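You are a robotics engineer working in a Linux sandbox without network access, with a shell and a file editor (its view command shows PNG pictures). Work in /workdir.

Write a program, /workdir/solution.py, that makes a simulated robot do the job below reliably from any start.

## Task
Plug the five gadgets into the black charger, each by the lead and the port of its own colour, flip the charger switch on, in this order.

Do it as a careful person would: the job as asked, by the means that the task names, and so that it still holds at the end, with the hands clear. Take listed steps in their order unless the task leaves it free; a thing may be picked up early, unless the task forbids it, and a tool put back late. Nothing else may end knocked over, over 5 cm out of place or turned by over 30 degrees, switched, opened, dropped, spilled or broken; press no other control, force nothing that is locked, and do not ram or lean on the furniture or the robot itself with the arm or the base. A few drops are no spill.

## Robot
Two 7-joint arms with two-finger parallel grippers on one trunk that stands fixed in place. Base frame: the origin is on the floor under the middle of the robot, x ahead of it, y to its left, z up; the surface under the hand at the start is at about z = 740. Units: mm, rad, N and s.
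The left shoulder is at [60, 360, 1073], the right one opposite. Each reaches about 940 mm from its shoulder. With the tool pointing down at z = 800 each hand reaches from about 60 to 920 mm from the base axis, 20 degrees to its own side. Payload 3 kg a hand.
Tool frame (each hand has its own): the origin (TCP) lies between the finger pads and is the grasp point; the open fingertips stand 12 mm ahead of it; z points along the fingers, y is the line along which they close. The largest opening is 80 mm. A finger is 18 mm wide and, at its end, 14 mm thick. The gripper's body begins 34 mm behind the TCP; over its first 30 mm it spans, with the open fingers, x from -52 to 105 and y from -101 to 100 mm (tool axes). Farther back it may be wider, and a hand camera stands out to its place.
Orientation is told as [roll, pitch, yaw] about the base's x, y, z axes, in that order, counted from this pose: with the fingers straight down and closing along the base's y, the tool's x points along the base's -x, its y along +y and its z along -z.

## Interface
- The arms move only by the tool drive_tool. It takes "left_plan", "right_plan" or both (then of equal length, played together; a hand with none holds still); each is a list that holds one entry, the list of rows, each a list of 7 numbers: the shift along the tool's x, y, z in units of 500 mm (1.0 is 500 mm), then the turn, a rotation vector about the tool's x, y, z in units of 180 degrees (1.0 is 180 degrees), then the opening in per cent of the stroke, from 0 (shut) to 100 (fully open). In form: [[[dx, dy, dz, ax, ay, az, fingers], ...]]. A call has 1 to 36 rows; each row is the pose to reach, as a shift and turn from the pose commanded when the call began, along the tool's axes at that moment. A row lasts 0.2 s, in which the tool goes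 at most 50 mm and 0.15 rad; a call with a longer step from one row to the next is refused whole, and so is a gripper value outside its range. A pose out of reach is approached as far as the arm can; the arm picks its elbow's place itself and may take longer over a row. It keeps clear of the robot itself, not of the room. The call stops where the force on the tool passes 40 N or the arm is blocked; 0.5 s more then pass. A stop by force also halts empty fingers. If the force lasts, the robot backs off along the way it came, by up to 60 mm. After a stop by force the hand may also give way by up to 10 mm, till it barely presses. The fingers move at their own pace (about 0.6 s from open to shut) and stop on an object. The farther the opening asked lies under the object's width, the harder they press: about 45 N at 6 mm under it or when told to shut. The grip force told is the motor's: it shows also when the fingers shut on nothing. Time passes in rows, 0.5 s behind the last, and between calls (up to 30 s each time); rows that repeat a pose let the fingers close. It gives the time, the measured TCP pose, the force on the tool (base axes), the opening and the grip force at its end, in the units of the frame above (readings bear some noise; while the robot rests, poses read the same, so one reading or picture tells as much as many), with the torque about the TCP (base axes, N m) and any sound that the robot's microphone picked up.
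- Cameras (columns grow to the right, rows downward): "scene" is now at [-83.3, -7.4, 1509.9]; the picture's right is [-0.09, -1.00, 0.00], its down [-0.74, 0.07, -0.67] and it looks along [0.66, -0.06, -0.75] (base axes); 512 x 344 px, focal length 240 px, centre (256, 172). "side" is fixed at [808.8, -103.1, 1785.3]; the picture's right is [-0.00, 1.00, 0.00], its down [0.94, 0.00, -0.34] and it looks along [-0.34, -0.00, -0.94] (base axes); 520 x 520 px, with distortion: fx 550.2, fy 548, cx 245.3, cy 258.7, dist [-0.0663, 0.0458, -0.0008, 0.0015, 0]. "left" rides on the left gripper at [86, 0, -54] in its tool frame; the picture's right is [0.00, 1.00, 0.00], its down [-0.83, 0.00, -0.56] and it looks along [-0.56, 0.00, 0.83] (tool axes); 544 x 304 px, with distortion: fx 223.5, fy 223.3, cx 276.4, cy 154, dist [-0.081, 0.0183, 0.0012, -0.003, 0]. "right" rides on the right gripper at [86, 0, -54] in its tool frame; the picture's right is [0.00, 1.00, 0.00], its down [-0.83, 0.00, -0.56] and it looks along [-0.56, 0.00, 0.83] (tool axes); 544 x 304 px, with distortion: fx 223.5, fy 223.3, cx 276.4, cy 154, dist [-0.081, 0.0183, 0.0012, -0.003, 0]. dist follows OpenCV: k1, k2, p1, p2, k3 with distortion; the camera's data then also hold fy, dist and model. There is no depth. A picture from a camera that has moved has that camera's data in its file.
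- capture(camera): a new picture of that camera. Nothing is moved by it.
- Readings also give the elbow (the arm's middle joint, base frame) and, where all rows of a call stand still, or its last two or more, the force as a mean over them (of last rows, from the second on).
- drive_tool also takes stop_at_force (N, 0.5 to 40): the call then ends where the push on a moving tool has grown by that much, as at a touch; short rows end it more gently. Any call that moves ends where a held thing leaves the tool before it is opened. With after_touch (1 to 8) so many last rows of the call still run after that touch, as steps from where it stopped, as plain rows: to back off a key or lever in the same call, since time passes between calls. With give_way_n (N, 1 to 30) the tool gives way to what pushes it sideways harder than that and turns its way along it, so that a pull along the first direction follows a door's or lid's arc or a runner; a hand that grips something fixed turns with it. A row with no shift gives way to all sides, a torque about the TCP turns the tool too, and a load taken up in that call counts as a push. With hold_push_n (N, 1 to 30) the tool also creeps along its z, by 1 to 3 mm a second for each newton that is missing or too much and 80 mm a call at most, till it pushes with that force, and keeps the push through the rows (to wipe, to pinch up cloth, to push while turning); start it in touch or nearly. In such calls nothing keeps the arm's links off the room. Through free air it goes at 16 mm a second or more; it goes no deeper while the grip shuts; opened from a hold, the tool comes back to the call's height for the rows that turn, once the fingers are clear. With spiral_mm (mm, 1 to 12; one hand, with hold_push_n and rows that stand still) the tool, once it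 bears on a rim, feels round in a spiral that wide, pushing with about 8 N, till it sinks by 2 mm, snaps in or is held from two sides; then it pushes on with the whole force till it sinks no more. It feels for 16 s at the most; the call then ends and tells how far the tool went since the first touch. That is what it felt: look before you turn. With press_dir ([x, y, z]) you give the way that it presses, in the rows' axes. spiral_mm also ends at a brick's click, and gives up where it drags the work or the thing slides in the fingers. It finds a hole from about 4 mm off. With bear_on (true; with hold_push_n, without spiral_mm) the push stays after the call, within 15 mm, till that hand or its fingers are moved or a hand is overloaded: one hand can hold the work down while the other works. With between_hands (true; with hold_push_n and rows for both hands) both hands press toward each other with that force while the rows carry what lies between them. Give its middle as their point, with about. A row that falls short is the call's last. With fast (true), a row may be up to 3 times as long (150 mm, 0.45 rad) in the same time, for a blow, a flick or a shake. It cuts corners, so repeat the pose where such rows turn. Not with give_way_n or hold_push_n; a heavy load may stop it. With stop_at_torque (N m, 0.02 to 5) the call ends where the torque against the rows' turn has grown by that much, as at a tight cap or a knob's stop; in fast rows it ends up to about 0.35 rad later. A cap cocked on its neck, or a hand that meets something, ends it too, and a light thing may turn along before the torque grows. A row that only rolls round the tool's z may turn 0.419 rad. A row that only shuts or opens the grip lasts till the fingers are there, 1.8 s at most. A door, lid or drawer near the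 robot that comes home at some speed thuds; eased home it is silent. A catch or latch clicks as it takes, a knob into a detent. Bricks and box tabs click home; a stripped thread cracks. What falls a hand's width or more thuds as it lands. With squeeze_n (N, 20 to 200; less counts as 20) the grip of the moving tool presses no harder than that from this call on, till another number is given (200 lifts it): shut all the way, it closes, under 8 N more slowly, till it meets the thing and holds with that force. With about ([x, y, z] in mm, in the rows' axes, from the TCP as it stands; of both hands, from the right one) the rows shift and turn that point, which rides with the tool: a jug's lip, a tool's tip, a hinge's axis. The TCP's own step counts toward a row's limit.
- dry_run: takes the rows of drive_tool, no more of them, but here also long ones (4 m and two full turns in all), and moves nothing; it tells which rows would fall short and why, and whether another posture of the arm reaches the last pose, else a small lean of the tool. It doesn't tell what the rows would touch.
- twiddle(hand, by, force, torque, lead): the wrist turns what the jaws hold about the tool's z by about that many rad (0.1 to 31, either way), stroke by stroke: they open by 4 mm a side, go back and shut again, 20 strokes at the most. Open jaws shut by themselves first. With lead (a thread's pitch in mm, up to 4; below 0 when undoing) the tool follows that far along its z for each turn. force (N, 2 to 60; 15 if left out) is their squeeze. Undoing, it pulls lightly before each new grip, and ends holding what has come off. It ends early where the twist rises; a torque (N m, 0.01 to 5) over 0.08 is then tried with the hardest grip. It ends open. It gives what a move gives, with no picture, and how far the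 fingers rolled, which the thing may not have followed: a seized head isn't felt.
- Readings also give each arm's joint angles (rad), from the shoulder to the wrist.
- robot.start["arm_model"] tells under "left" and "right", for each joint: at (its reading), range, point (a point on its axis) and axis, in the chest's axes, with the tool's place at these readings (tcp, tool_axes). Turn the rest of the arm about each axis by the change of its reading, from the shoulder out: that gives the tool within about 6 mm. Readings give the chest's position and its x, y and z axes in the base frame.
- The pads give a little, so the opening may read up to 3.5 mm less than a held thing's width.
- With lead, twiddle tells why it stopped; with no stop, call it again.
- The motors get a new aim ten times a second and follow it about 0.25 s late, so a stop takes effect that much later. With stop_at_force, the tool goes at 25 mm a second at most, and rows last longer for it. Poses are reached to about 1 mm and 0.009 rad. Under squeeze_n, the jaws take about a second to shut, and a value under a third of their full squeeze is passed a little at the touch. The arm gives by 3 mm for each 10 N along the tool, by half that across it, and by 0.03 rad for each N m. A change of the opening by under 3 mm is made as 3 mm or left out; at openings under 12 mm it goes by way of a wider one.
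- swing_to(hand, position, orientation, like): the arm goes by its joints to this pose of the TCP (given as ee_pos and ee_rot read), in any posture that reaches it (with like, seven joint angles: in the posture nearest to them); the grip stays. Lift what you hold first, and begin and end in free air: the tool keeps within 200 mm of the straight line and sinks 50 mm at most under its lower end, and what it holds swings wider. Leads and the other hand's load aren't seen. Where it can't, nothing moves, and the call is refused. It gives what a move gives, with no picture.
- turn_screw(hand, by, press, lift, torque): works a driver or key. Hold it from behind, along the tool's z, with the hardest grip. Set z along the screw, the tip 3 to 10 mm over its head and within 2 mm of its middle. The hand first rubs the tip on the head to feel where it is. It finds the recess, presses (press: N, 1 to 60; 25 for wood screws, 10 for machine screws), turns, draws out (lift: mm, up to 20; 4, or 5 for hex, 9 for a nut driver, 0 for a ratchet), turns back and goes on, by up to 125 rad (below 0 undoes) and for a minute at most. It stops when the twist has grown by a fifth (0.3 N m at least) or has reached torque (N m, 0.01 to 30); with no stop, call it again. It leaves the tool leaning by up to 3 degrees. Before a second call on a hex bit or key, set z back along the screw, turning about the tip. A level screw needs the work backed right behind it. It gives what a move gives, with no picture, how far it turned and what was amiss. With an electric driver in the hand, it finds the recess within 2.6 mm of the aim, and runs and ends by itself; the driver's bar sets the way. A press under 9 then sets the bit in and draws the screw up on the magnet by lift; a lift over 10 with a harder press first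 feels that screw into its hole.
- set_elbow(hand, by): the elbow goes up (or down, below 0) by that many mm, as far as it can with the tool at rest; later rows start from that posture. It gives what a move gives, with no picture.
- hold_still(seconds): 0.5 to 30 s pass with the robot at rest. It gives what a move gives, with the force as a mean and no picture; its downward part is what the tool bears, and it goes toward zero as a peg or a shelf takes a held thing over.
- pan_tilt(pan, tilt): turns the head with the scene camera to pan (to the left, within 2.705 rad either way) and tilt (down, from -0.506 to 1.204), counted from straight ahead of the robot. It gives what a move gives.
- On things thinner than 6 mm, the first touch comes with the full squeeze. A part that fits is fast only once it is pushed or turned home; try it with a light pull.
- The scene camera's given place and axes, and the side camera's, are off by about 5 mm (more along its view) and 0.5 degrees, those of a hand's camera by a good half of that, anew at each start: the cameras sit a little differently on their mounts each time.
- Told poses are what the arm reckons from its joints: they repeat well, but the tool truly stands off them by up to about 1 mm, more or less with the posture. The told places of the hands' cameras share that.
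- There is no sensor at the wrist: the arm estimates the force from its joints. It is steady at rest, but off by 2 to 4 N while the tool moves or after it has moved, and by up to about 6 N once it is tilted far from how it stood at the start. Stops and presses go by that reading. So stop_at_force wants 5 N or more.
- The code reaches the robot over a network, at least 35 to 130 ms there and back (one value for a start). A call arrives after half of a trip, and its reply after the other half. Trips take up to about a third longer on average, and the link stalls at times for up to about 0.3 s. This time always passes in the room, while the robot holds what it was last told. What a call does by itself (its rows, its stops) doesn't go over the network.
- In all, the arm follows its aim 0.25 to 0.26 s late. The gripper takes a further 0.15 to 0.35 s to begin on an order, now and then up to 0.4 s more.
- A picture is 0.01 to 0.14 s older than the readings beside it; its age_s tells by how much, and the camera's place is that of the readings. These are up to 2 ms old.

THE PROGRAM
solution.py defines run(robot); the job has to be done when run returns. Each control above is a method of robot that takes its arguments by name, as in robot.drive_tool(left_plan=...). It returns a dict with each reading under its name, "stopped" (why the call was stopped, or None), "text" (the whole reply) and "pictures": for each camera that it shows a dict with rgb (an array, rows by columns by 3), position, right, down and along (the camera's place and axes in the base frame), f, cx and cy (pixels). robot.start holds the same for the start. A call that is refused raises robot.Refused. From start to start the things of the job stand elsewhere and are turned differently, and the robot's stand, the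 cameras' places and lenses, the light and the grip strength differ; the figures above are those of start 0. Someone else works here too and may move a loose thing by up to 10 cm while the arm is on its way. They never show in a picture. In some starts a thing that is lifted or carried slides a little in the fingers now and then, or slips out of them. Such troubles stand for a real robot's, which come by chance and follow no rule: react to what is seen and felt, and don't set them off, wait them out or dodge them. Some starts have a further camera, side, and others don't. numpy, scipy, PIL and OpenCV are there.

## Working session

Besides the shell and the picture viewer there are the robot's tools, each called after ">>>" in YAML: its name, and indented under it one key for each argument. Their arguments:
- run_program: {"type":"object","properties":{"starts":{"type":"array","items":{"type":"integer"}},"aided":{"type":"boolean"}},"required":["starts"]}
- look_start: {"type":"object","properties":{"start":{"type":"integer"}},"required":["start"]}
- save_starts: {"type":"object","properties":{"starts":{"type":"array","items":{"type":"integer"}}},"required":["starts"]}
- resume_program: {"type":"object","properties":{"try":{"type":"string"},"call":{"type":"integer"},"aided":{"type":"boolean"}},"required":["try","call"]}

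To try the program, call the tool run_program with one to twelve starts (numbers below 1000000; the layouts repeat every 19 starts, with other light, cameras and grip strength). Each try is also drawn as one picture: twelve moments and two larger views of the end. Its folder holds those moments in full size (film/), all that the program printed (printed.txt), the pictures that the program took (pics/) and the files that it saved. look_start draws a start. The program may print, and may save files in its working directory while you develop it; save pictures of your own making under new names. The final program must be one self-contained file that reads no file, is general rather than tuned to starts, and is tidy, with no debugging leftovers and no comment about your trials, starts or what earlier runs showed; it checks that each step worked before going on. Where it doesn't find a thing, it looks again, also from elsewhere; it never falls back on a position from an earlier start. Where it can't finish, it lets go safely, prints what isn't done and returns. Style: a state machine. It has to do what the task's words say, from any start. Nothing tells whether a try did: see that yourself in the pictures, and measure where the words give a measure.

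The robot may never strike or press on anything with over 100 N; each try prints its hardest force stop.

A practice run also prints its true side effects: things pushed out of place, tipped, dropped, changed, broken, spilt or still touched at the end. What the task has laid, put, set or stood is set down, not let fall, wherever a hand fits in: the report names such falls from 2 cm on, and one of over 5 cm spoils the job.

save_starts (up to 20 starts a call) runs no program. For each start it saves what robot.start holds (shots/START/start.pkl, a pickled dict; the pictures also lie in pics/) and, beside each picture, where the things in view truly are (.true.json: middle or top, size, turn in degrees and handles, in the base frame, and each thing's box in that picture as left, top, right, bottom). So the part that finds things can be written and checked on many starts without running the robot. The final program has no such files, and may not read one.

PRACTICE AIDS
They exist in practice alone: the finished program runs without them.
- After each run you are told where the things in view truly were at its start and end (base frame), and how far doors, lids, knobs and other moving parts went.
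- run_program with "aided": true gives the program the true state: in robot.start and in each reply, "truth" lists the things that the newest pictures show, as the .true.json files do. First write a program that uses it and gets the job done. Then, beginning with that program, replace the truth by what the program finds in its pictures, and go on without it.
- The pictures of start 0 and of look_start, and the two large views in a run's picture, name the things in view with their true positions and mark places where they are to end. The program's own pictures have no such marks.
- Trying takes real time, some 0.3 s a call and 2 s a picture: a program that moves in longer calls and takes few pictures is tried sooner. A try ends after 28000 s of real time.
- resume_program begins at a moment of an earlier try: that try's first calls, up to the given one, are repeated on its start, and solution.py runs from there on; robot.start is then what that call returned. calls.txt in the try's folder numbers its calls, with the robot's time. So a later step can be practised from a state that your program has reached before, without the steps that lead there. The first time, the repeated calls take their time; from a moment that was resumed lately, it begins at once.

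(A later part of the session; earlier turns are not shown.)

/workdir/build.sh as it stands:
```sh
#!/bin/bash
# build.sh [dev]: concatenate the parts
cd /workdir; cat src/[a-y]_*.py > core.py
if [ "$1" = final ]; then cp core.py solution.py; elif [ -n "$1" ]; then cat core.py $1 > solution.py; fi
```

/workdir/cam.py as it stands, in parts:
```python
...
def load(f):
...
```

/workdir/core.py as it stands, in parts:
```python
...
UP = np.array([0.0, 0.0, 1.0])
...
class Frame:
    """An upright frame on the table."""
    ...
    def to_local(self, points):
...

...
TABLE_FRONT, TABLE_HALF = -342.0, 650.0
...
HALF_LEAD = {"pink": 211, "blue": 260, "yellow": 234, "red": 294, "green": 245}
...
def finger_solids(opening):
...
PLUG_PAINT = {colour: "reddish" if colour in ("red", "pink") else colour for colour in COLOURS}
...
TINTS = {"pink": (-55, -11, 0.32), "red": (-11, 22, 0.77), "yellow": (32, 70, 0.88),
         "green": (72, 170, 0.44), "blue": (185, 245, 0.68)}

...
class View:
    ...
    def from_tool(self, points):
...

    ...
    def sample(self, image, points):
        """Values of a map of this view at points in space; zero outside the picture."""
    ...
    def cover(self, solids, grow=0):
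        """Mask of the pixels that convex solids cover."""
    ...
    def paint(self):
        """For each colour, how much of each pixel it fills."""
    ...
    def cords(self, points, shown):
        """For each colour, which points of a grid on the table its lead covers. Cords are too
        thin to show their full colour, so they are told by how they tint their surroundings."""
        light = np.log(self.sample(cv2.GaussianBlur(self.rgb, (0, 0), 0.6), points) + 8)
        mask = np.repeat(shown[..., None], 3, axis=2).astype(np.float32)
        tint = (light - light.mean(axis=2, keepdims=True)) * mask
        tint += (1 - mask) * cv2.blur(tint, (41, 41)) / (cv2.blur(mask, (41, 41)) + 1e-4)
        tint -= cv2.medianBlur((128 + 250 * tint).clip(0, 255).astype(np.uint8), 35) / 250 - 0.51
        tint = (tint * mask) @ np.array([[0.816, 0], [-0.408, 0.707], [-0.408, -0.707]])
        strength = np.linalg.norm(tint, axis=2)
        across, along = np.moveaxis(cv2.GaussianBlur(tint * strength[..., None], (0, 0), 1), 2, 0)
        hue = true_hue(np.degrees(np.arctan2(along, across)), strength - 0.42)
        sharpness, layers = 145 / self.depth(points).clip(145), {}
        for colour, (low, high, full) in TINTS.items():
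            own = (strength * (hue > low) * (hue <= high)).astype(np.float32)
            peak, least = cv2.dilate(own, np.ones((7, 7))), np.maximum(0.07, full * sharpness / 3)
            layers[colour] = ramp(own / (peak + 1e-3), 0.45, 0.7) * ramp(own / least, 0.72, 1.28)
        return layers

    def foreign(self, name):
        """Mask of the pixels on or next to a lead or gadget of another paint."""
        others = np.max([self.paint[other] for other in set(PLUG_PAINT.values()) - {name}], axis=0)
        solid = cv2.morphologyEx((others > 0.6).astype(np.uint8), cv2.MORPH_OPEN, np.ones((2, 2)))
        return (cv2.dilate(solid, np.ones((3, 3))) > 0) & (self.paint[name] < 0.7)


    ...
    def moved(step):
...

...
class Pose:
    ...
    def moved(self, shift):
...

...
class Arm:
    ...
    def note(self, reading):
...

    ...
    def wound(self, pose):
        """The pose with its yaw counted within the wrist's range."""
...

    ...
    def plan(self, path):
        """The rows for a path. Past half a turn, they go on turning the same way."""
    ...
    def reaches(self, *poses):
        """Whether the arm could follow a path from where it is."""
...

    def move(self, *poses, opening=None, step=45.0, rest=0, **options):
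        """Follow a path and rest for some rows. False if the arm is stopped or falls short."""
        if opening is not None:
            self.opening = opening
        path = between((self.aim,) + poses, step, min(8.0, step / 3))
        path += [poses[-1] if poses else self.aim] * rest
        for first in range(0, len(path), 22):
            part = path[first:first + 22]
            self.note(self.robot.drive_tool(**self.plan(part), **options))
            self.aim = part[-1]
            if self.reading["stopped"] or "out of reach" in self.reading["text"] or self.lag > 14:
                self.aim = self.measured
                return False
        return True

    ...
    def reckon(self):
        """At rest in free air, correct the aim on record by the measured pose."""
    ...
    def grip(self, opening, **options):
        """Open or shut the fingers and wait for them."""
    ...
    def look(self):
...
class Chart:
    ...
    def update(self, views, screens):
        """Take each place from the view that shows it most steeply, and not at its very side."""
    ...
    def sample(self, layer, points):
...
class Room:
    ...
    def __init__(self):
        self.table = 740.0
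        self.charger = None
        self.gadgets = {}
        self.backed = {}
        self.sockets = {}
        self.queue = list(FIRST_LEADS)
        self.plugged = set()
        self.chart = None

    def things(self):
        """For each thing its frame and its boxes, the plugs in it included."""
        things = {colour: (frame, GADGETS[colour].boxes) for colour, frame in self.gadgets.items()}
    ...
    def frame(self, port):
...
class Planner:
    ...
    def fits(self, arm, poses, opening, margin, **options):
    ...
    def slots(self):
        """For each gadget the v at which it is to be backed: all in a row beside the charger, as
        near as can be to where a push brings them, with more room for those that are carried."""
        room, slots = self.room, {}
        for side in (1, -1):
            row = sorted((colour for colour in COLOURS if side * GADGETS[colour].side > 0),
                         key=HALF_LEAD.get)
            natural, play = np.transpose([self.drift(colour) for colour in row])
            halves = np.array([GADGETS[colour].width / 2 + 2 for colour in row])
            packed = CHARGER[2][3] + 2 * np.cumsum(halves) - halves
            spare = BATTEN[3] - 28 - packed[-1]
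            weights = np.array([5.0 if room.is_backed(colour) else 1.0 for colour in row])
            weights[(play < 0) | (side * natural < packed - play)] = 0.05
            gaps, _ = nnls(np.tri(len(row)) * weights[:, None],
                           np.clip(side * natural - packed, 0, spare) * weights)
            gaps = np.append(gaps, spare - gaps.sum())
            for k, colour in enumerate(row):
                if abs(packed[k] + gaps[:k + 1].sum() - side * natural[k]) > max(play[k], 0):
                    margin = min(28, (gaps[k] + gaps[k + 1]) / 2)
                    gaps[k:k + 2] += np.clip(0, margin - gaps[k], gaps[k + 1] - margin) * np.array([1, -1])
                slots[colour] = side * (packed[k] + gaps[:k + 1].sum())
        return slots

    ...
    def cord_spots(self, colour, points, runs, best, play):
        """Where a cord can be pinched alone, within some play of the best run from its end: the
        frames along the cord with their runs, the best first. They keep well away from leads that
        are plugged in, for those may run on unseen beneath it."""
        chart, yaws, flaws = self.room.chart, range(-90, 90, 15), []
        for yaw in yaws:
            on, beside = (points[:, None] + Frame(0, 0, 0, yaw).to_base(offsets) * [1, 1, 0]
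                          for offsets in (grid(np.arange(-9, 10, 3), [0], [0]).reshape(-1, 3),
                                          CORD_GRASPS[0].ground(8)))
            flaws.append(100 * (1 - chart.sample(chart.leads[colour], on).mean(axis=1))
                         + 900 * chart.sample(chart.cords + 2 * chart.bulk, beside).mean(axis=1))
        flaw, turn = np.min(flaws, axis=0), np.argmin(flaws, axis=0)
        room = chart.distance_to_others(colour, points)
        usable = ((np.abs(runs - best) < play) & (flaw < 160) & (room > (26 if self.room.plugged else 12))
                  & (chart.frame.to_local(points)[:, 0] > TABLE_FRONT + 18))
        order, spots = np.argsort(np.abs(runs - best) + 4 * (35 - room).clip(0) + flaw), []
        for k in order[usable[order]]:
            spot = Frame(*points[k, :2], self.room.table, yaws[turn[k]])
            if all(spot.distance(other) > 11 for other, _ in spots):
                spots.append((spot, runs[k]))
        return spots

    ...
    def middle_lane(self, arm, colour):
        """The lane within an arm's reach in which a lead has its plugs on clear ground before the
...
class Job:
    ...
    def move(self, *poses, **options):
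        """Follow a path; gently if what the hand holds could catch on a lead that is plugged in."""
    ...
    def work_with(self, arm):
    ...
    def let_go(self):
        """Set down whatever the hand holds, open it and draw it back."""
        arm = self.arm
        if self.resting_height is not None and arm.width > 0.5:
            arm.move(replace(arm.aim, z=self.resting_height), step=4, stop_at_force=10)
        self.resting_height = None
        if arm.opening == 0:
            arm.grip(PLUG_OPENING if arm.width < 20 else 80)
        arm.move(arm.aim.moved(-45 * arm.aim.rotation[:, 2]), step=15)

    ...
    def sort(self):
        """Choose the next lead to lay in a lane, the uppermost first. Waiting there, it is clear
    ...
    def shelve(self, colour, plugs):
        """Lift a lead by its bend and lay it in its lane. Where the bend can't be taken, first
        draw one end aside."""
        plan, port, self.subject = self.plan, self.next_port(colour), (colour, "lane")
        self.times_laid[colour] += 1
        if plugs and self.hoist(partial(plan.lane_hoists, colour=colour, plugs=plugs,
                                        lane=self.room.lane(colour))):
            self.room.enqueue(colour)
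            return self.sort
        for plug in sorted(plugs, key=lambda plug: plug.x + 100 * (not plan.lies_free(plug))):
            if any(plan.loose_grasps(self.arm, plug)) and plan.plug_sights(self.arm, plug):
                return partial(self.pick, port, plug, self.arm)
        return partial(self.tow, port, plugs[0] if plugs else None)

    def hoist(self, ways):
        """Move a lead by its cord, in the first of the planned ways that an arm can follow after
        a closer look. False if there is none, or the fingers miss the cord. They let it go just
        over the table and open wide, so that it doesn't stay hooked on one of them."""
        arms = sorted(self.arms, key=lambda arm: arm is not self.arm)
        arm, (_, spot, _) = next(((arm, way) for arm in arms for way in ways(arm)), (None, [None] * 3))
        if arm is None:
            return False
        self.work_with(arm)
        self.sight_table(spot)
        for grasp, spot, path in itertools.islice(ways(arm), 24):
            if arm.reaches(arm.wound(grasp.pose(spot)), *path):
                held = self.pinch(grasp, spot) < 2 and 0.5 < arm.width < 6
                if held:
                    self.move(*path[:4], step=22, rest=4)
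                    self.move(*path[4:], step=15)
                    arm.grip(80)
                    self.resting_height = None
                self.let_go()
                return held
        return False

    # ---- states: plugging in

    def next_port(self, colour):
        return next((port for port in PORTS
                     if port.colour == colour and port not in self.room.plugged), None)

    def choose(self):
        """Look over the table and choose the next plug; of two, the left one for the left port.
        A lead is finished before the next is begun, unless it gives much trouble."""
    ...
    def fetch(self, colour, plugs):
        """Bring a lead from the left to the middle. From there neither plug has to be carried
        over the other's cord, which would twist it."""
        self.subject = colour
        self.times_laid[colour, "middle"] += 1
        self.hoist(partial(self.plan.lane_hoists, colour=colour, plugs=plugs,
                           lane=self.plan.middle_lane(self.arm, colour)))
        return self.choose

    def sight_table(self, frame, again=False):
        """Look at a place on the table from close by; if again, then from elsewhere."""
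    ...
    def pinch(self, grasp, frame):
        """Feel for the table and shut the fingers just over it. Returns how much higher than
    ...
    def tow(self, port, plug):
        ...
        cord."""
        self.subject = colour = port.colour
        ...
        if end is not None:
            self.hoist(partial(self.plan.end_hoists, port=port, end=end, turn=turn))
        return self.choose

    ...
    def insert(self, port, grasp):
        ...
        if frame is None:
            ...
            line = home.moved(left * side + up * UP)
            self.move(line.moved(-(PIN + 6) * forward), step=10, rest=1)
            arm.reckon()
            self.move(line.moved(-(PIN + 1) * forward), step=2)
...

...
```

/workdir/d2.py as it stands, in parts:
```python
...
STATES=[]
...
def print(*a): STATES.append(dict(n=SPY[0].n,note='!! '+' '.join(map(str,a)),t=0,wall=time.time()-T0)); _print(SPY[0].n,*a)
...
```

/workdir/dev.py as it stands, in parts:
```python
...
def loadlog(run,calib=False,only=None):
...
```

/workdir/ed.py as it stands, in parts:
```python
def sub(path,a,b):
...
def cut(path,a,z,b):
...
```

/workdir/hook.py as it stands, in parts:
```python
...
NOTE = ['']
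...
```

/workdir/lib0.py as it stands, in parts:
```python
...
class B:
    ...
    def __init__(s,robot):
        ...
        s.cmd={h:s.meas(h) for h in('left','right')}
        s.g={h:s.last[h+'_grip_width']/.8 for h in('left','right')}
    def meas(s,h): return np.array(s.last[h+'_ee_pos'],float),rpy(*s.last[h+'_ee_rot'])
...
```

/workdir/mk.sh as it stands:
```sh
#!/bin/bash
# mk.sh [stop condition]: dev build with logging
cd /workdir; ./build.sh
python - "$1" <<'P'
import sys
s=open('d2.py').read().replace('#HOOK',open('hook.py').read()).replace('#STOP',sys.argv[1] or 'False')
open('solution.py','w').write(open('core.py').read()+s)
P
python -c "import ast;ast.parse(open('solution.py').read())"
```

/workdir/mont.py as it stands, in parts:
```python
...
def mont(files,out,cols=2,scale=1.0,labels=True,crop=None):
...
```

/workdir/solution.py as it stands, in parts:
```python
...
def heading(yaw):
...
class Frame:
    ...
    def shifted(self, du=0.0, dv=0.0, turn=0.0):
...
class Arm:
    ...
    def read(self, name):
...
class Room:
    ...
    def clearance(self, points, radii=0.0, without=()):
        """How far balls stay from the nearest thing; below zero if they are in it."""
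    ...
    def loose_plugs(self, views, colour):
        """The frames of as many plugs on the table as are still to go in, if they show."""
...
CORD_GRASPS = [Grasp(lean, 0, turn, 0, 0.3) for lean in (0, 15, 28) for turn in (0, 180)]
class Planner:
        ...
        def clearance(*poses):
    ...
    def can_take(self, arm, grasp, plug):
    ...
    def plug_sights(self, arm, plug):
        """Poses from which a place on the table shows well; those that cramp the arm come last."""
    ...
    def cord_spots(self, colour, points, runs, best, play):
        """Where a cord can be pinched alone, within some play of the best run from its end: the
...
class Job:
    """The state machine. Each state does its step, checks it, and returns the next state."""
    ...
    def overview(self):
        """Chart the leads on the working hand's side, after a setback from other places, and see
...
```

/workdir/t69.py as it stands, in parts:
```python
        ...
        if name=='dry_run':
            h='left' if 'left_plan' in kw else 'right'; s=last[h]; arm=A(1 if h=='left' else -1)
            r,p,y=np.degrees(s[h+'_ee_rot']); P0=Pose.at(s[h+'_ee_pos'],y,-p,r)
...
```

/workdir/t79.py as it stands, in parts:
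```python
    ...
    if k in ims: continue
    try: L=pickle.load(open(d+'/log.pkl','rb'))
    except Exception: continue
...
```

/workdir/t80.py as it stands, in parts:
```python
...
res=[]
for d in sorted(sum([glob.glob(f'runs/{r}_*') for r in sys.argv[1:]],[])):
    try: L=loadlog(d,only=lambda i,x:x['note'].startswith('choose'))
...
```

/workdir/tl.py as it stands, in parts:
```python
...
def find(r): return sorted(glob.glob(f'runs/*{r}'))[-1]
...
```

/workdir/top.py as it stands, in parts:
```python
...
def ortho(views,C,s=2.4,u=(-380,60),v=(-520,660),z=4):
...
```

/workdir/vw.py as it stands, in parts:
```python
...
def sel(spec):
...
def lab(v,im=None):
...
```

```bash
cd /workdir && python tl.py 024_start1058 380 830 1800; python tl.py c 024_start1058 395 412 | cut -c1-230; python tl.py 024_start1053 690 850; python top.py 024_start1058 380-830 4
```

```text
380 pick blueG [546,-197,54] left | 393 insert blueG [24,0,0,-5,1,0] | 421 pick blueC [596,-152,-89] left | 432 insert blueC [24,0,0,-5,1,0] | 461 fetch green 2 | 479 fetch green 2 | 497 fetch green 2 | 515 pick greenC [641,368,10] left | 518 !! The fingers have no room at green plug. | 518 tow greenC [640,369,10] | 539 pick greenC [615,116,84] left | 551 lay greenC [612,112,84] [15,0,0,-10,4,0] | 557 pick greenC [653,-154,-55] right | 570 insert greenC [24,0,0,-5,1,0] | 598 pick greenG [634,-143,6] right | 610 insert greenG [28,0,0,-8,1,0] | 640 fetch yellow 2 | 658 fetch yellow 2 | 676 fetch yellow 2 | 694 pick yellowC [595,473,33] left | 705 lay yellowC [596,474,29] [15,0,0,4,1,0] | 711 pick yellowC [684,161,-55] left | 722 insert yellowC [24,0,0,-5,1,0] | 751 pick yellowG [650,301,81] left | 762 lay yellowG [648,303,81] [15,0,0,-3,1,0] | 768 pick yellowG [639,-94,-30] right | 781 lay yellowG [639,-92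,-41] [15,0,0,-10,4,0] | 787 pick yellowG [683,-259,-30] right | 800 lay yellowG [681,-257,-19] [28,0,0,-8,1,0] | 807 pick yellowG [683,-199,0] right | 814 !! The yellow plug won't lie free. | 814 tow yellowG [683,-196,4] wall 3490
395 l 22 [692.0, 273.0, 870.2] [  0.  -23.9   0.3] F [-1.8, -0.8, -1.1] w 10.9 
396 l 2 [692.1, 273.2, 870.4] [  0.  -23.9   0.3] F [-0.8, -0.6, -0.5] w 10.9 
397 cap
399 l 6 [711.7, 272.1, 806.1] [  0.  -23.9  -0.1] F [-0.3, 1.9, 0.4] w 10.9 
400 cap
401 l 5 [723.1, 272.4, 777.1] [  0.  -23.9  -0.1] F [-0.7, 1.5, 0.0] w 10.9 
402 l 3 [728.9, 272.0, 776.7] [  0.  -23.8  -0.1] F [-1.2, 1.0, 0.5] w 10.9 
403 l 4 [731.6, 271.9, 776.9] [  0.  -23.8  -0.1] F [-6.3, 2.3, 0.3] w 10.9 
404 l 3 [733.1, 272.3, 776.8] [  0.  -23.7  -0.2] F [-8.7, 0.1, 0.6] w 10.9 
405 l 2 [733.9, 272.2, 776.6] [  0.  -23.9  -0.2] F [-10.6, 0.5, -0.4] w 10.9 
406 l 2 [733.9, 272.2, 776.6] [  0.  -23.9  -0.2] F [-10.6, 0.5, -0.5] w 10.9 
407 l 3 [737.6, 272.3, 776.8] [  0.  -23.9  -0.3] F [-12.8, 1.3, 0.4] w 10.9 
408 l 3 [738.6, 272.4, 776.7] [  0.1 -23.7  -0.3] F [-17.8, 0.7, 2.5] w 10.9 
409 l 2 [738.7, 272.4, 776.8] [  0.1 -23.6  -0.3] F [-21.0, 1.2, 3.5] w 10.9 
410 l 3 [738.6, 272.4, 776.7] [  0.  -24.   -0.3] F [-6.0, 1.0, -0.5] w 10.9 
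411 l 6 [739.5, 272.3, 776.9] [  0.  -24.   -0.3] F [-2.0, 0.8, 0.9] w 24.2 
412 l 3 [721.1, 271.8, 818.1] [  0.  -24.   -0.3] F [-0.1, 0.9, -2.2] w 24.2 
694 insert greenC [24,0,0,-5,1,0] | 722 pick greenG [495,51,-101] left | 733 lay greenG [496,54,-100] [15,0,0,-3,1,0] | 739 pick greenG [667,-205,-55] right | 754 insert greenG [28,0,0,-8,1,0] | 783 fetch red 2 | 801 fetch red 2 | 819 fetch red 2 | 837 pick redC [662,605,-12] left | 846 !! The fingers didn't get red plug alone. wall 3528
13
```

View /workdir/v/a.png

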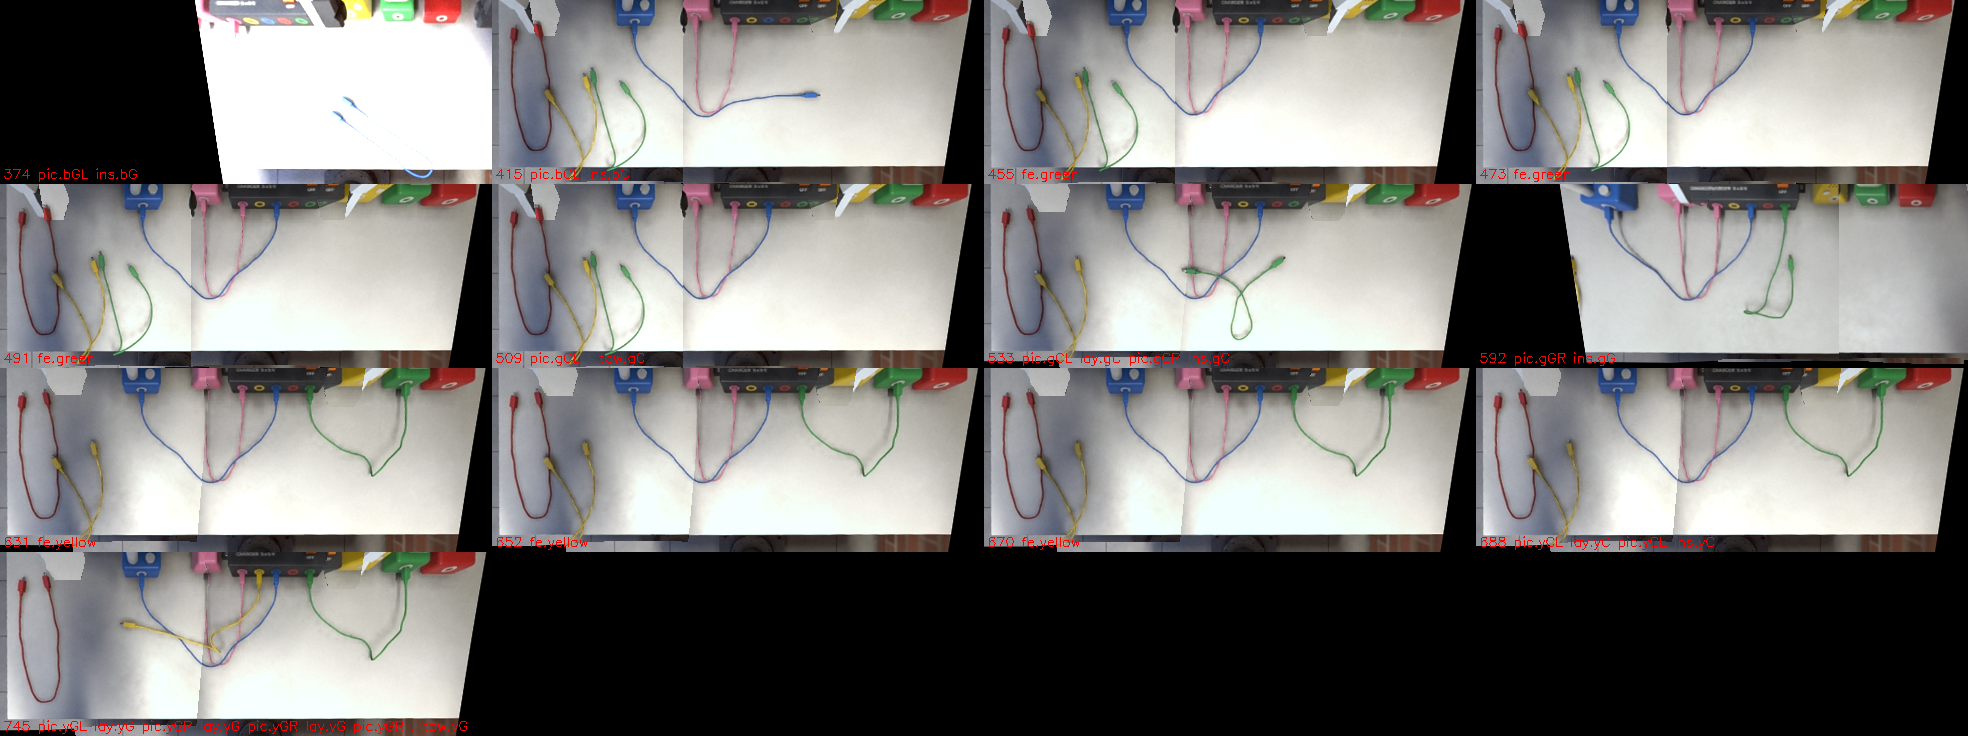

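```bash
cd /workdir && python tl.py c 024_start1058 462 473 | cut -c1-130; python tl.py c 024_start1058 484 490 | cut -c1-130;  python tl.py c 024_start1058 645 652 | cut -c1-130; python tl.py c 024_start1053 787 795 | cut -c1-130; python - <<'E'
from vw import *
ims=[]
for r,ns in (('024_start1058','462-472,641-650'),('024_start1053','784-795'),('024_start1055','640-700'),('024_start1060','560-640')):
    ims+=[lab(v) for v in loadlog(find(r),only=sel(ns))['V'] if v.note.startswith('fetch')]
mont(ims,'v/a.png',3,0.9)
E
```

```text
463 l 14 [463.5, 246.1, 820.6] [ -0.2   5.1 -60. ] F [0.9, 1.0, -0.7] w 23.8 
464 cap
467 l 6 [452.0, 300.0, 802.6] [ -0.2   0.1 -74.7] F [1.0, 0.5, 0.0] w 23.8 
468 l 3 [452.0, 300.1, 767.5] [  0.1   0.  -75.1] F [0.2, 0.9, 0.1] w 23.8 
469 l 14 [451.8, 300.1, 751.9] [  0.1   0.  -75. ] F [-0.3, 1.2, -0.2] w 23.8 stopped in row 12 (left hand): the force on the tool
470 l 1 [451.8, 300.1, 751.9] [  0.1   0.  -75. ] F [-0.2, 1.3, -0.1] w 23.8 
471 l 6 [451.8, 300.1, 751.9] [  0.1   0.  -75. ] F [-0.2, 1.2, 0.1] w 0.0 
472 l 6 [451.8, 300.1, 751.9] [  0.1   0.  -75. ] F [-0.3, 1.3, -0.2] w 24.2 
473 l 3 [451.6, 300.1, 797.1] [  0.2   0.  -75. ] F [-0.4, 1.2, -2.2] w 24.2 
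485 l 8 [456.3, 302.2, 801.7] [  0.   0. -75.] F [0.1, -0.4, -0.4] w 24.2 
486 l 3 [456.8, 302.2, 767.1] [  0.    0.  -74.9] F [0.2, 0.6, -0.5] w 24.2 
487 l 14 [456.8, 302.1, 751.8] [ -0.1   0.1 -74.9] F [-0.9, 0.8, 6.4] w 24.2 
488 l 1 [456.6, 302.2, 751.8] [  0.    0.  -74.9] F [0.7, 0.4, 0.0] w 24.2 
489 l 6 [456.6, 302.2, 752.1] [  0.    0.  -74.9] F [-0.5, 0.4, -1.6] w 0.0 
490 l 6 [456.6, 302.2, 752.2] [  0.    0.  -74.9] F [-0.5, 0.3, -1.6] w 24.2 
646 l 8 [471.3, 379.6, 802.4] [  0.1  -0.1 -45.1] F [1.3, 0.9, -0.3] w 24.2 
647 l 3 [471.3, 379.6, 766.6] [  0.1   0.  -45.1] F [-0.5, 0.1, -0.9] w 24.2 
648 l 14 [471.0, 379.9, 751.8] [  0.    0.  -45.1] F [-0.9, 1.1, 4.6] w 24.6 
649 l 1 [471.0, 379.9, 751.9] [  0.1   0.  -45.1] F [0.3, 0.6, -0.8] w 24.2 
650 l 6 [471.0, 379.9, 751.9] [  0.1   0.  -45.1] F [0.3, 0.5, -1.4] w 0.0 
651 l 6 [471.0, 379.9, 751.9] [  0.1   0.  -45.1] F [0.1, 0.6, -1.4] w 24.2 
652 l 3 [471.0, 379.7, 796.8] [  0.1  -0.1 -45.1] F [-0.3, 0.7, -1.7] w 24.2 
789 l 6 [447.7, 589.5, 802.7] [  0.    0.  -74.8] F [0.7, 0.1, 0.4] w 24.0 
790 l 3 [447.7, 589.4, 767.0] [  0.    0.  -74.8] F [0.1, 1.5, 0.9] w 24.0 
791 l 14 [448.9, 589.8, 752.5] [  0.    0.  -74.8] F [0.8, 0.3, 9.1] w 24.0 
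792 l 1 [447.7, 589.6, 752.5] [  0.    0.  -74.8] F [1.2, 1.7, 1.7] w 24.0 
793 l 6 [448.2, 590.0, 752.5] [  0.    0.  -74.8] F [0.4, 0.3, 1.0] w 0.0 
794 l 6 [448.2, 590.0, 752.6] [  0.    0.  -74.8] F [0.4, 0.3, 0.9] w 24.0 
795 l 3 [448.0, 589.4, 797.8] [  0.    0.  -74.9] F [1.0, 1.8, 0.2] w 24.0 
```

View /workdir/v/a.png

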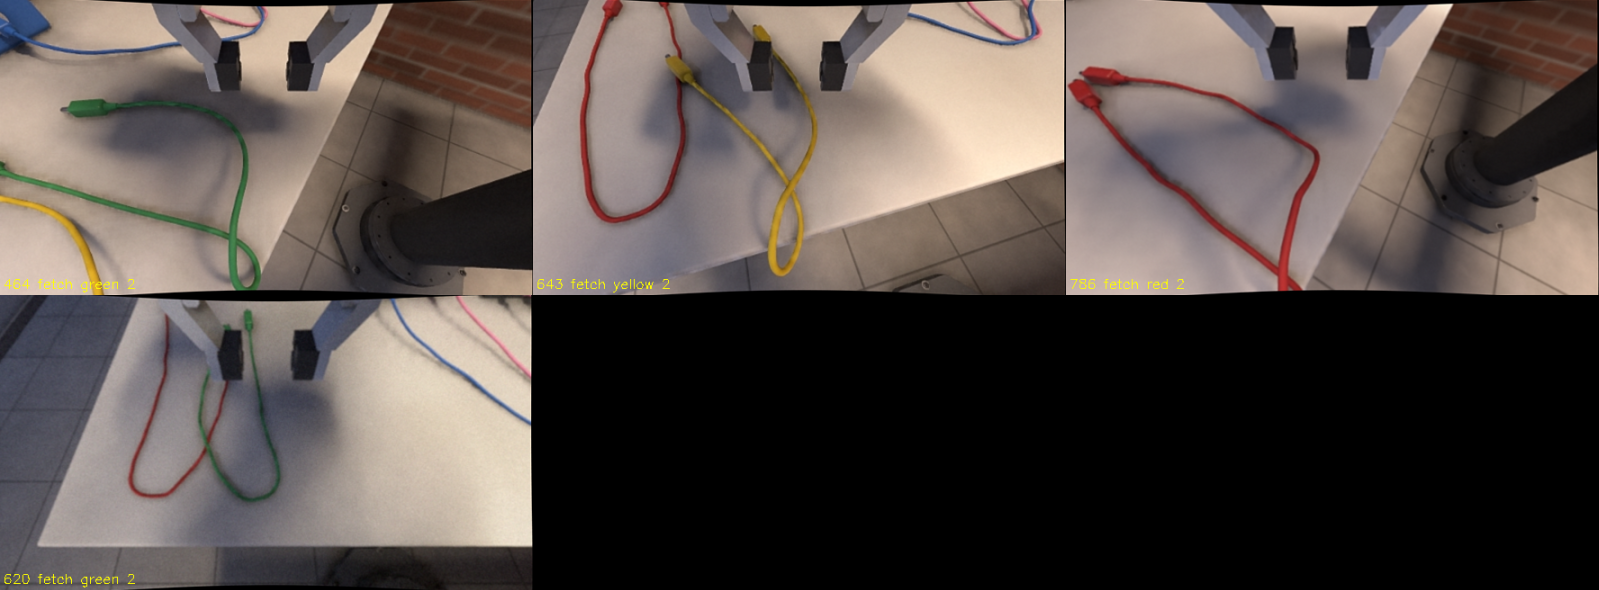

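```bash
cd /workdir && cat > t81.py <<'E'
# the lead as it lies after each hoist, sorted by how far off the bend it was pinched
from top import *
out=[]
for d in sorted(sum([glob.glob(f'runs/{r}_*') for r in sys.argv[1:]],[])):
    try: L=pickle.load(open(d+'/log.pkl','rb'))
    except Exception: continue
    S=[s for s in L['extra'] if not s['note'].startswith('!!')]; H=[]
    for a,b in zip(S,S[1:]):
        if a['note'].startswith(('shelve','fetch')) and b['note'].startswith(('sort','choose')):
            C=[(o[h+'_ee_pos'],o[h+'_ee_rot'],o[h+'_grip_width']) for n,name,kw,o in L['calls'] if a['n']<n<=b['n'] and name=='drive_tool' for h in ['left' if 'left_plan' in kw else 'right']]
            C=[c for c in C if 0.5<c[2]<6]
            if len(C)>3:
                c=a['note'].split()[1]; top=max(C,key=lambda x:x[0][2]+0.01*C.index(x)); tops=[x for x in C if x[0][2]>top[0][2]-8]
                ns=[v['n'] for v in L['views'] if v['n']>b['n']][:2]
                H.append((top[0][2]-752-50-HALF_LEAD[c]-13,c,ns,C[-1][0],np.subtract(tops[-1][0],C[-1][0]),a['n']))
    del L
    L=loadlog(d,only=lambda i,x:any(x['n'] in h[2] for h in H))
    for off,c,ns,end,way,n in H:
        F=Frame(end[0],end[1],740,np.degrees(np.arctan2(way[1],way[0])))
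        im=ortho([v for v in L['V'] if v.n in ns],F,s=3,u=(-110,330),v=(-130,130)); cv2.circle(im,(43,110),2,(0,0,0),-1)
        cv2.putText(im,f"{off:.0f} {c[0]}{d[-2:]}:{n}",(1,142),0,0.33,(0,0,0),1); out.append((off,im))
out.sort(key=lambda o:o[0]); print(len(out)); mont([o[1] for o in out],'v/a.png',22,1.0)
E
timeout 570 python t81.py 022 023 024
```

```text
172
```

View /workdir/v/a.png

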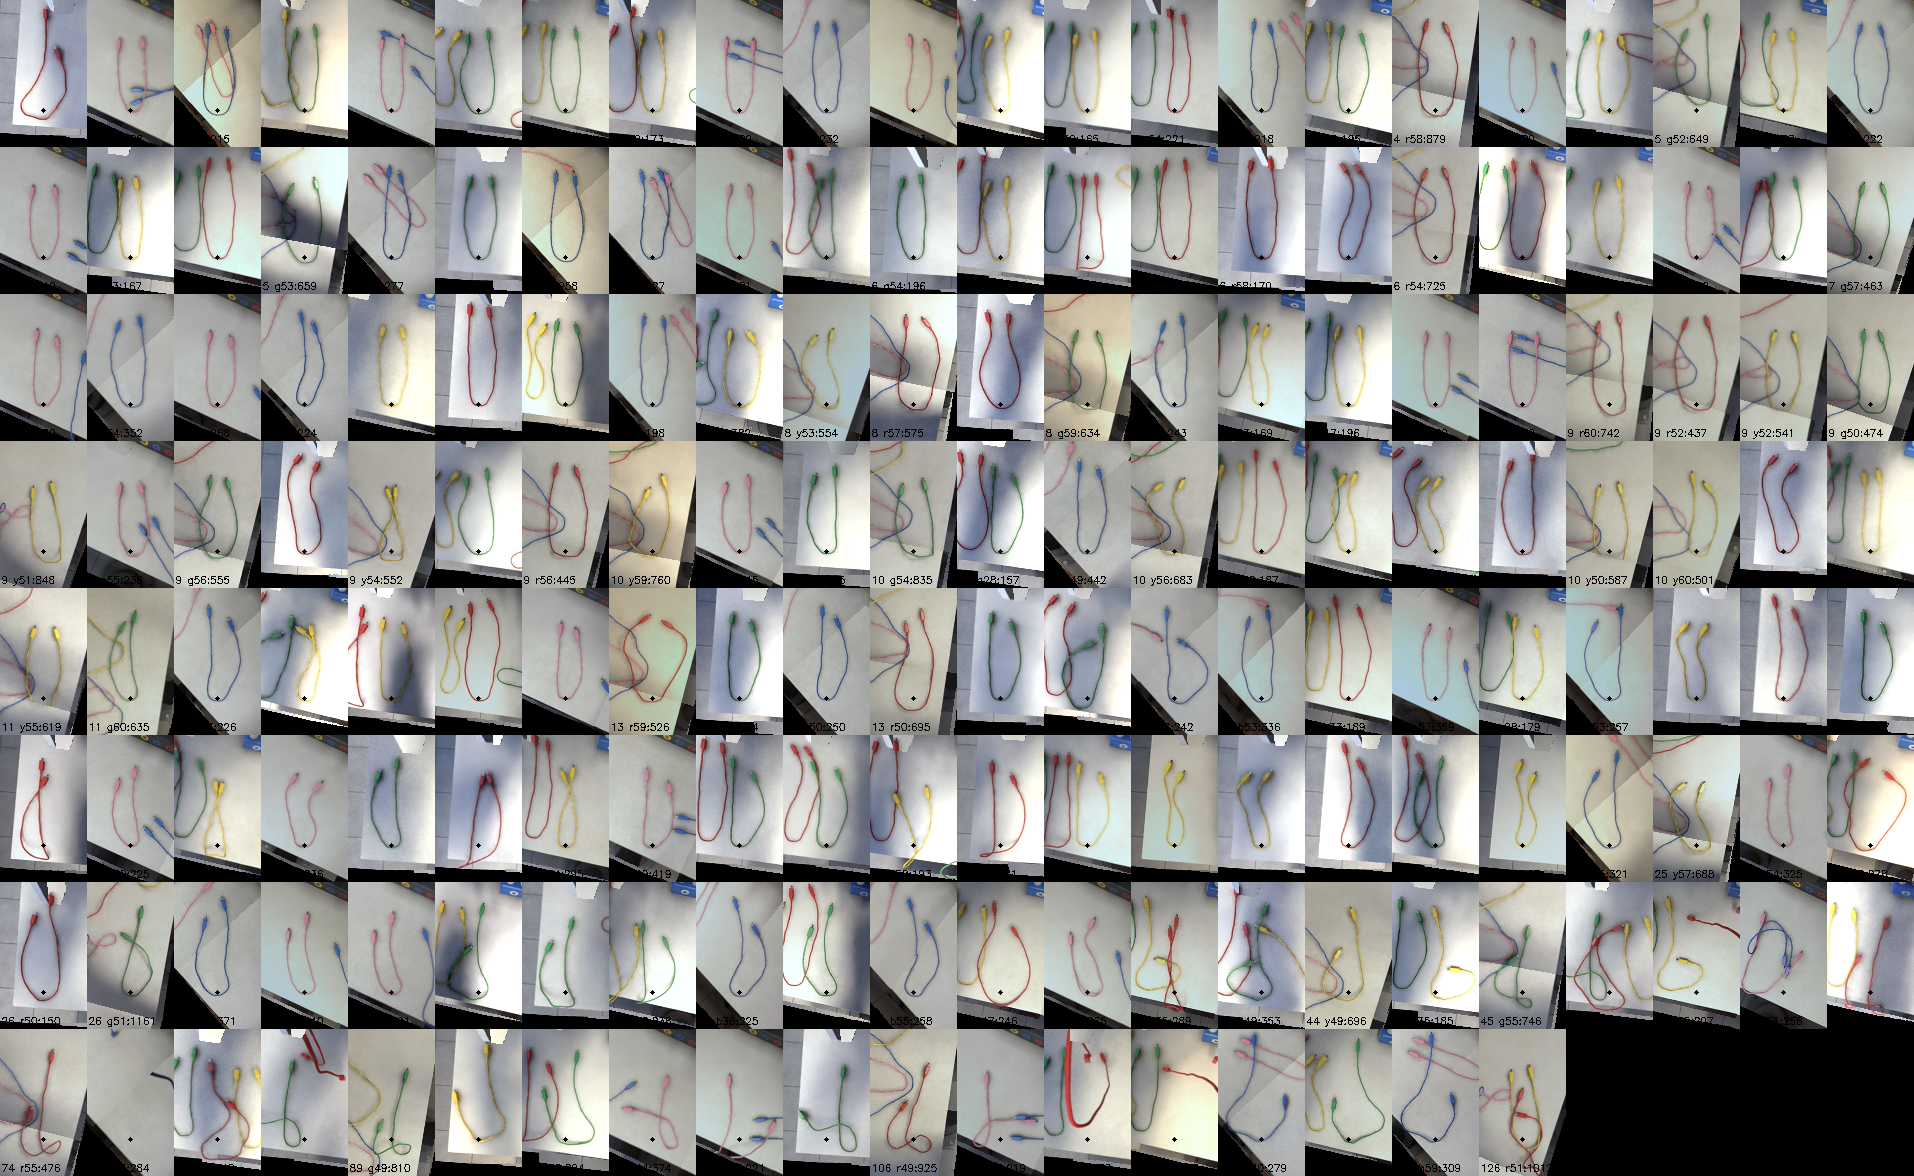

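```bash
cd /workdir && cat ed.py && python - <<'E'
from ed import *
# glare
sub(D,'''"blue": (185, 245, 0.68)}''','''"blue": (185, 262, 0.68)}''')
sub(D,'''        light = np.log(self.sample(cv2.GaussianBlur(self.rgb, (0, 0), 0.6), points) + 8)
''','''        rgb = self.rgb.clip(0, 255 / self.camera.cast.max())  # glare is white
        light = np.log(self.sample(cv2.GaussianBlur(rgb, (0, 0), 0.6), points) + 8)
''')
sub(D,'''    def foreign(self, name):''','''    def snag(self, colour):
        """The way out from under a cord that hangs over a finger, or None if none does."""
        solids = [self.from_tool(corners) for corners in finger_solids(self.opening)]
        cord, inner = self.paint[PLUG_PAINT[colour]] > 0.6, np.ones((7, 7))
        counts = [np.sum(cord & (cv2.erode(self.cover(finger).astype(np.uint8), inner) > 0))
                  for finger in (solids[:2], solids[2:])]
        return self.tool[1][:, 1] * np.sign(counts[1] - counts[0]) if max(counts) > 200 else None

    def foreign(self, name):''')
# misses
sub(G,'''        self.chart = None

''','''        self.chart = None
        self.misses = []

''')
sub(H,'''        usable = ((np.abs(runs - best) < play) & (flaw < 160) & (room > (26 if self.room.plugged else 12))
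                  & (chart.frame.to_local(points)[:, 0] > TABLE_FRONT + 18))
''','''        usable = ((np.abs(runs - best) < play) & (flaw < 160) & (room > (26 if self.room.plugged else 12))
                  & (chart.frame.to_local(points)[:, 0] > TABLE_FRONT + 18))
        for miss in self.room.misses:
            usable &= np.linalg.norm(points - miss.origin, axis=1) > 40
''')
# slots
sub(H,'''                         key=HALF_LEAD.get)
''','''                         key=HALF_LEAD.get)
            if any(map(room.has_plug, row)):
                slots.update({colour: room.charger.to_local(room.backed[colour].origin)[1]
                              for colour in row})
                continue
''')
sub(H,'''near as can be to where a push brings them, with more room for those that are carried."""''',
 '''near as can be to where a push brings them, with more room for those that are carried.
        Once one of a row has its plug, they all keep their places."""''')
# let go
sub(I,'''        if self.resting_height is not None and arm.width > 0.5:
            arm.move(replace(arm.aim, z=self.resting_height), step=4, stop_at_force=10)
''','''        if self.resting_height is not None and arm.width > 0.5:
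            arm.move(replace(arm.aim, z=self.resting_height), step=4, stop_at_force=10)
            if arm.aim.x < 430 and arm.aim.z > self.resting_height + 20:  # cramped by the trunk
                arm.move(replace(arm.aim, x=arm.aim.x + 70, z=self.resting_height), step=4,
                         stop_at_force=10)
''')
cut(I,'''    def hoist(self, ways):''','''    # ---- states: plugging in''','''    def hoist(self, colour, ways):
        """Move a lead by its cord, in the first of the planned ways that an arm can follow after
        a closer look. False if there is none, or the fingers miss the cord."""
        arms = sorted(self.arms, key=lambda arm: arm is not self.arm)
        arm, (_, spot, _) = next(((arm, way) for arm in arms for way in ways(arm)), (None, [None] * 3))
        if arm is None:
            return False
        self.work_with(arm)
        self.sight_table(spot)
        for grasp, spot, path in itertools.islice(ways(arm), 24):
            if arm.reaches(arm.wound(grasp.pose(spot)), *path):
                held = self.pinch(grasp, spot) < 2 and 0.5 < arm.width < 6
                self.room.misses = [] if held else self.room.misses[-2:] + [spot]
                if held:
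                    self.move(*path[:4], step=22, rest=4)
                    self.move(*path[4:], step=15)
                    arm.grip(80)
                    self.resting_height = None
                self.let_go()
                self.unhook(colour)
                return held
        return False

    def unhook(self, colour):
        """A cord that is let go may spring up and fall over a finger. If so, lower the hand till
        the cord stands by itself, and draw the finger out from under it."""
        arm = self.arm
        for _ in range(3):
            if (way := arm.look().snag(colour)) is None:
                return
            low = replace(arm.aim, z=self.room.table + 27)
            for pose in (low, low.moved(60 * way * [1, 1, 0])):
                if self.plan.fits(arm, [arm.aim, pose], 80, 3):
                    arm.move(pose, opening=80, step=15)
            self.move(arm.aim.moved(45 * UP), step=15)

''')
sub(I,'''        if plugs and self.hoist(partial(plan.lane_hoists, colour=colour, plugs=plugs,
                                        lane=self.room.lane(colour))):''','''        if plugs and self.hoist(colour, partial(plan.lane_hoists, colour=colour, plugs=plugs,
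                                                lane=self.room.lane(colour))):''')
sub(I,'''        self.hoist(partial(self.plan.lane_hoists, colour=colour, plugs=plugs,
                           lane=self.plan.middle_lane(self.arm, colour)))''','''        self.hoist(colour, partial(self.plan.lane_hoists, colour=colour, plugs=plugs,
                                   lane=self.plan.middle_lane(self.arm, colour)))''')
sub(I,'''self.hoist(partial(self.plan.end_hoists,''','''self.hoist(colour, partial(self.plan.end_hoists,''')
sub(I,'''step=10, rest=1)
            arm.reckon()''','''step=10, rest=1, stop_at_force=35)
            arm.reckon()''')
E
./build.sh; git diff --stat 2>/dev/null | tail -1; diff -r src src_v24 | grep -c '^[<>]'
```

```text
def sub(path,a,b):
    s=open(path).read(); assert s.count(a)==1,(path,a[:80],s.count(a)); open(path,'w').write(s.replace(a,b))
def cut(path,a,z,b):
    s=open(path).read(); assert s.count(a)==1,(path,a,s.count(a)); i=s.index(a); j=s.index(z,i+len(a)) if z else len(s); open(path,'w').write(s[:i]+b+s[j:])
A,B,C,D,E,F,G,H,I=['src/'+n+'.py' for n in 'a_head b_geom c_shapes d_view e_fit f_arm g_room h_plan i_job'.split()]
58
```

```bash
cd /workdir && cat > x2.py <<'E'

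def bench_ways(arm, plan, colour, plugs, lane, off, variant, info):
    room = plan.room
    half, plugs = HALF_LEAD[colour] + 13, [p.origin for p in plugs]
    points, runs = plan.runs(colour, plugs)
    end = np.mean(plugs, axis=0)
    for spot, run in plan.cord_spots(colour, points, runs, half - off, 30 if off else 130):
        d = abs(half - run); length = half + d + 15
        inside = np.sign(spot.to_local(points.mean(axis=0))[1])
        goal = lane.shifted(turn=-90 * inside)
        if variant in "BC":
            near = np.linalg.norm(points - spot.origin, axis=1) < 20
            down = -np.sign(np.cov(spot.to_local(points[near])[:, 0], runs[near])[0, 1])
            s = -inside * down
            goal = lane.shifted(max(0, d - 20), s * min(d, 21), s * 90 * max(0, 1 - d / 40) + 180 * (down < 0))
        def arc(pose, foot):
            return [pose.moved((1 - np.cos(angle)) * (foot - pose.position) * [1, 1, 0] + np.sin(angle) * (length + spare) * UP)
                    for angle, spare in zip(np.radians([25, 55, 90]), (-30, -15, 35))]
        def hangs_clear(start, stop):
            pts = np.linspace((start.position + stop.position) / 2, stop.position, 12)
            return all(room.clearance(pts * [1, 1, 0] + (room.table + z) * UP, 45) > 0 for z in (45, 120, 195))
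        w = heading(lane.yaw)
        for grasp in CORD_GRASPS if plan.plug_sights(arm, spot) else ():
            first, last = (arm.wound(grasp.pose(frame)) for frame in (spot, goal))
            if abs(first.yaw - last.yaw) > 170 or not plan.can_take(arm, grasp, spot):
                continue
            ups = [arc(first, spot.origin + share * (end - spot.origin)) for share in (0.9, 0.5, 0.1)]
            for r in (1.0, 0.85, 0.7, 0.55):
                if variant == "B":
                    dn = [last.moved(r * (half - d + 60) * w + (length + 35) * UP), last.moved(r * (half - d + 15) * w + (half - d + 10) * UP)]
                else:
                    dn = [last.moved(r * length * w + (length + 35) * UP), last.moved(r * length * w + (length - 10) * UP)]
                dn.append(last.moved(15 * UP))
                path = next((up + dn for up in ups if plan.fits(arm, dn, 80, 3) and hangs_clear(up[-1], dn[0]) and plan.fits(arm, [first] + up + dn, 0, 3)), None)
                if path:
                    info[:] = [round(d), r]
                    yield grasp, spot, path
                    break

def bench(self):
    if self.unsorted:
        return self.sort
    room, plan = self.room, self.plan
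    k = int(abs(room.charger.x + room.charger.y) // 25)
    todo = [(v, off) for off in (55, 90) for v in "ABC"]
    for arm, colour in ((self.arms[1], "blue"), (self.arms[0], room.queue[2])):
        for variant, off in todo:
            for o, vr in ((off, variant), (0, "A")):
                try:
                    self.work_with(arm)
                    NOTE[0] = "sort"
                    plugs = room.loose_plugs(self.overview(), colour)
                    info, n = [], self.robot.n
                    NOTE[0] = "bench"
                    ok = bool(plugs) and self.hoist(colour, partial(bench_ways, plan=plan, colour=colour, plugs=plugs, lane=room.lane(colour), off=o, variant=vr, info=info))
                    STATES.append(dict(n=self.robot.n, note=f"bench {colour} {vr} {o} {int(ok)} {info}", t=0, wall=0, lane=astuple(room.lane(colour))))
                except Trouble as t:
                    print(t); self.let_go()
        NOTE[0] = "sort"; self.overview()
    return None
Job.choose = bench
Job.identify = lambda self: self.choose
_uh = Job.unhook
def unhook(self, colour):
    n = self.robot.n; _uh(self, colour)
    if self.robot.n > n + 1: print("unhooked", colour, self.robot.n - n)
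Job.unhook = unhook
E
./mk.sh "" && cat x2.py >> solution.py && python -c "import ast;ast.parse(open('solution.py').read())"
```

```text
(no output)
```

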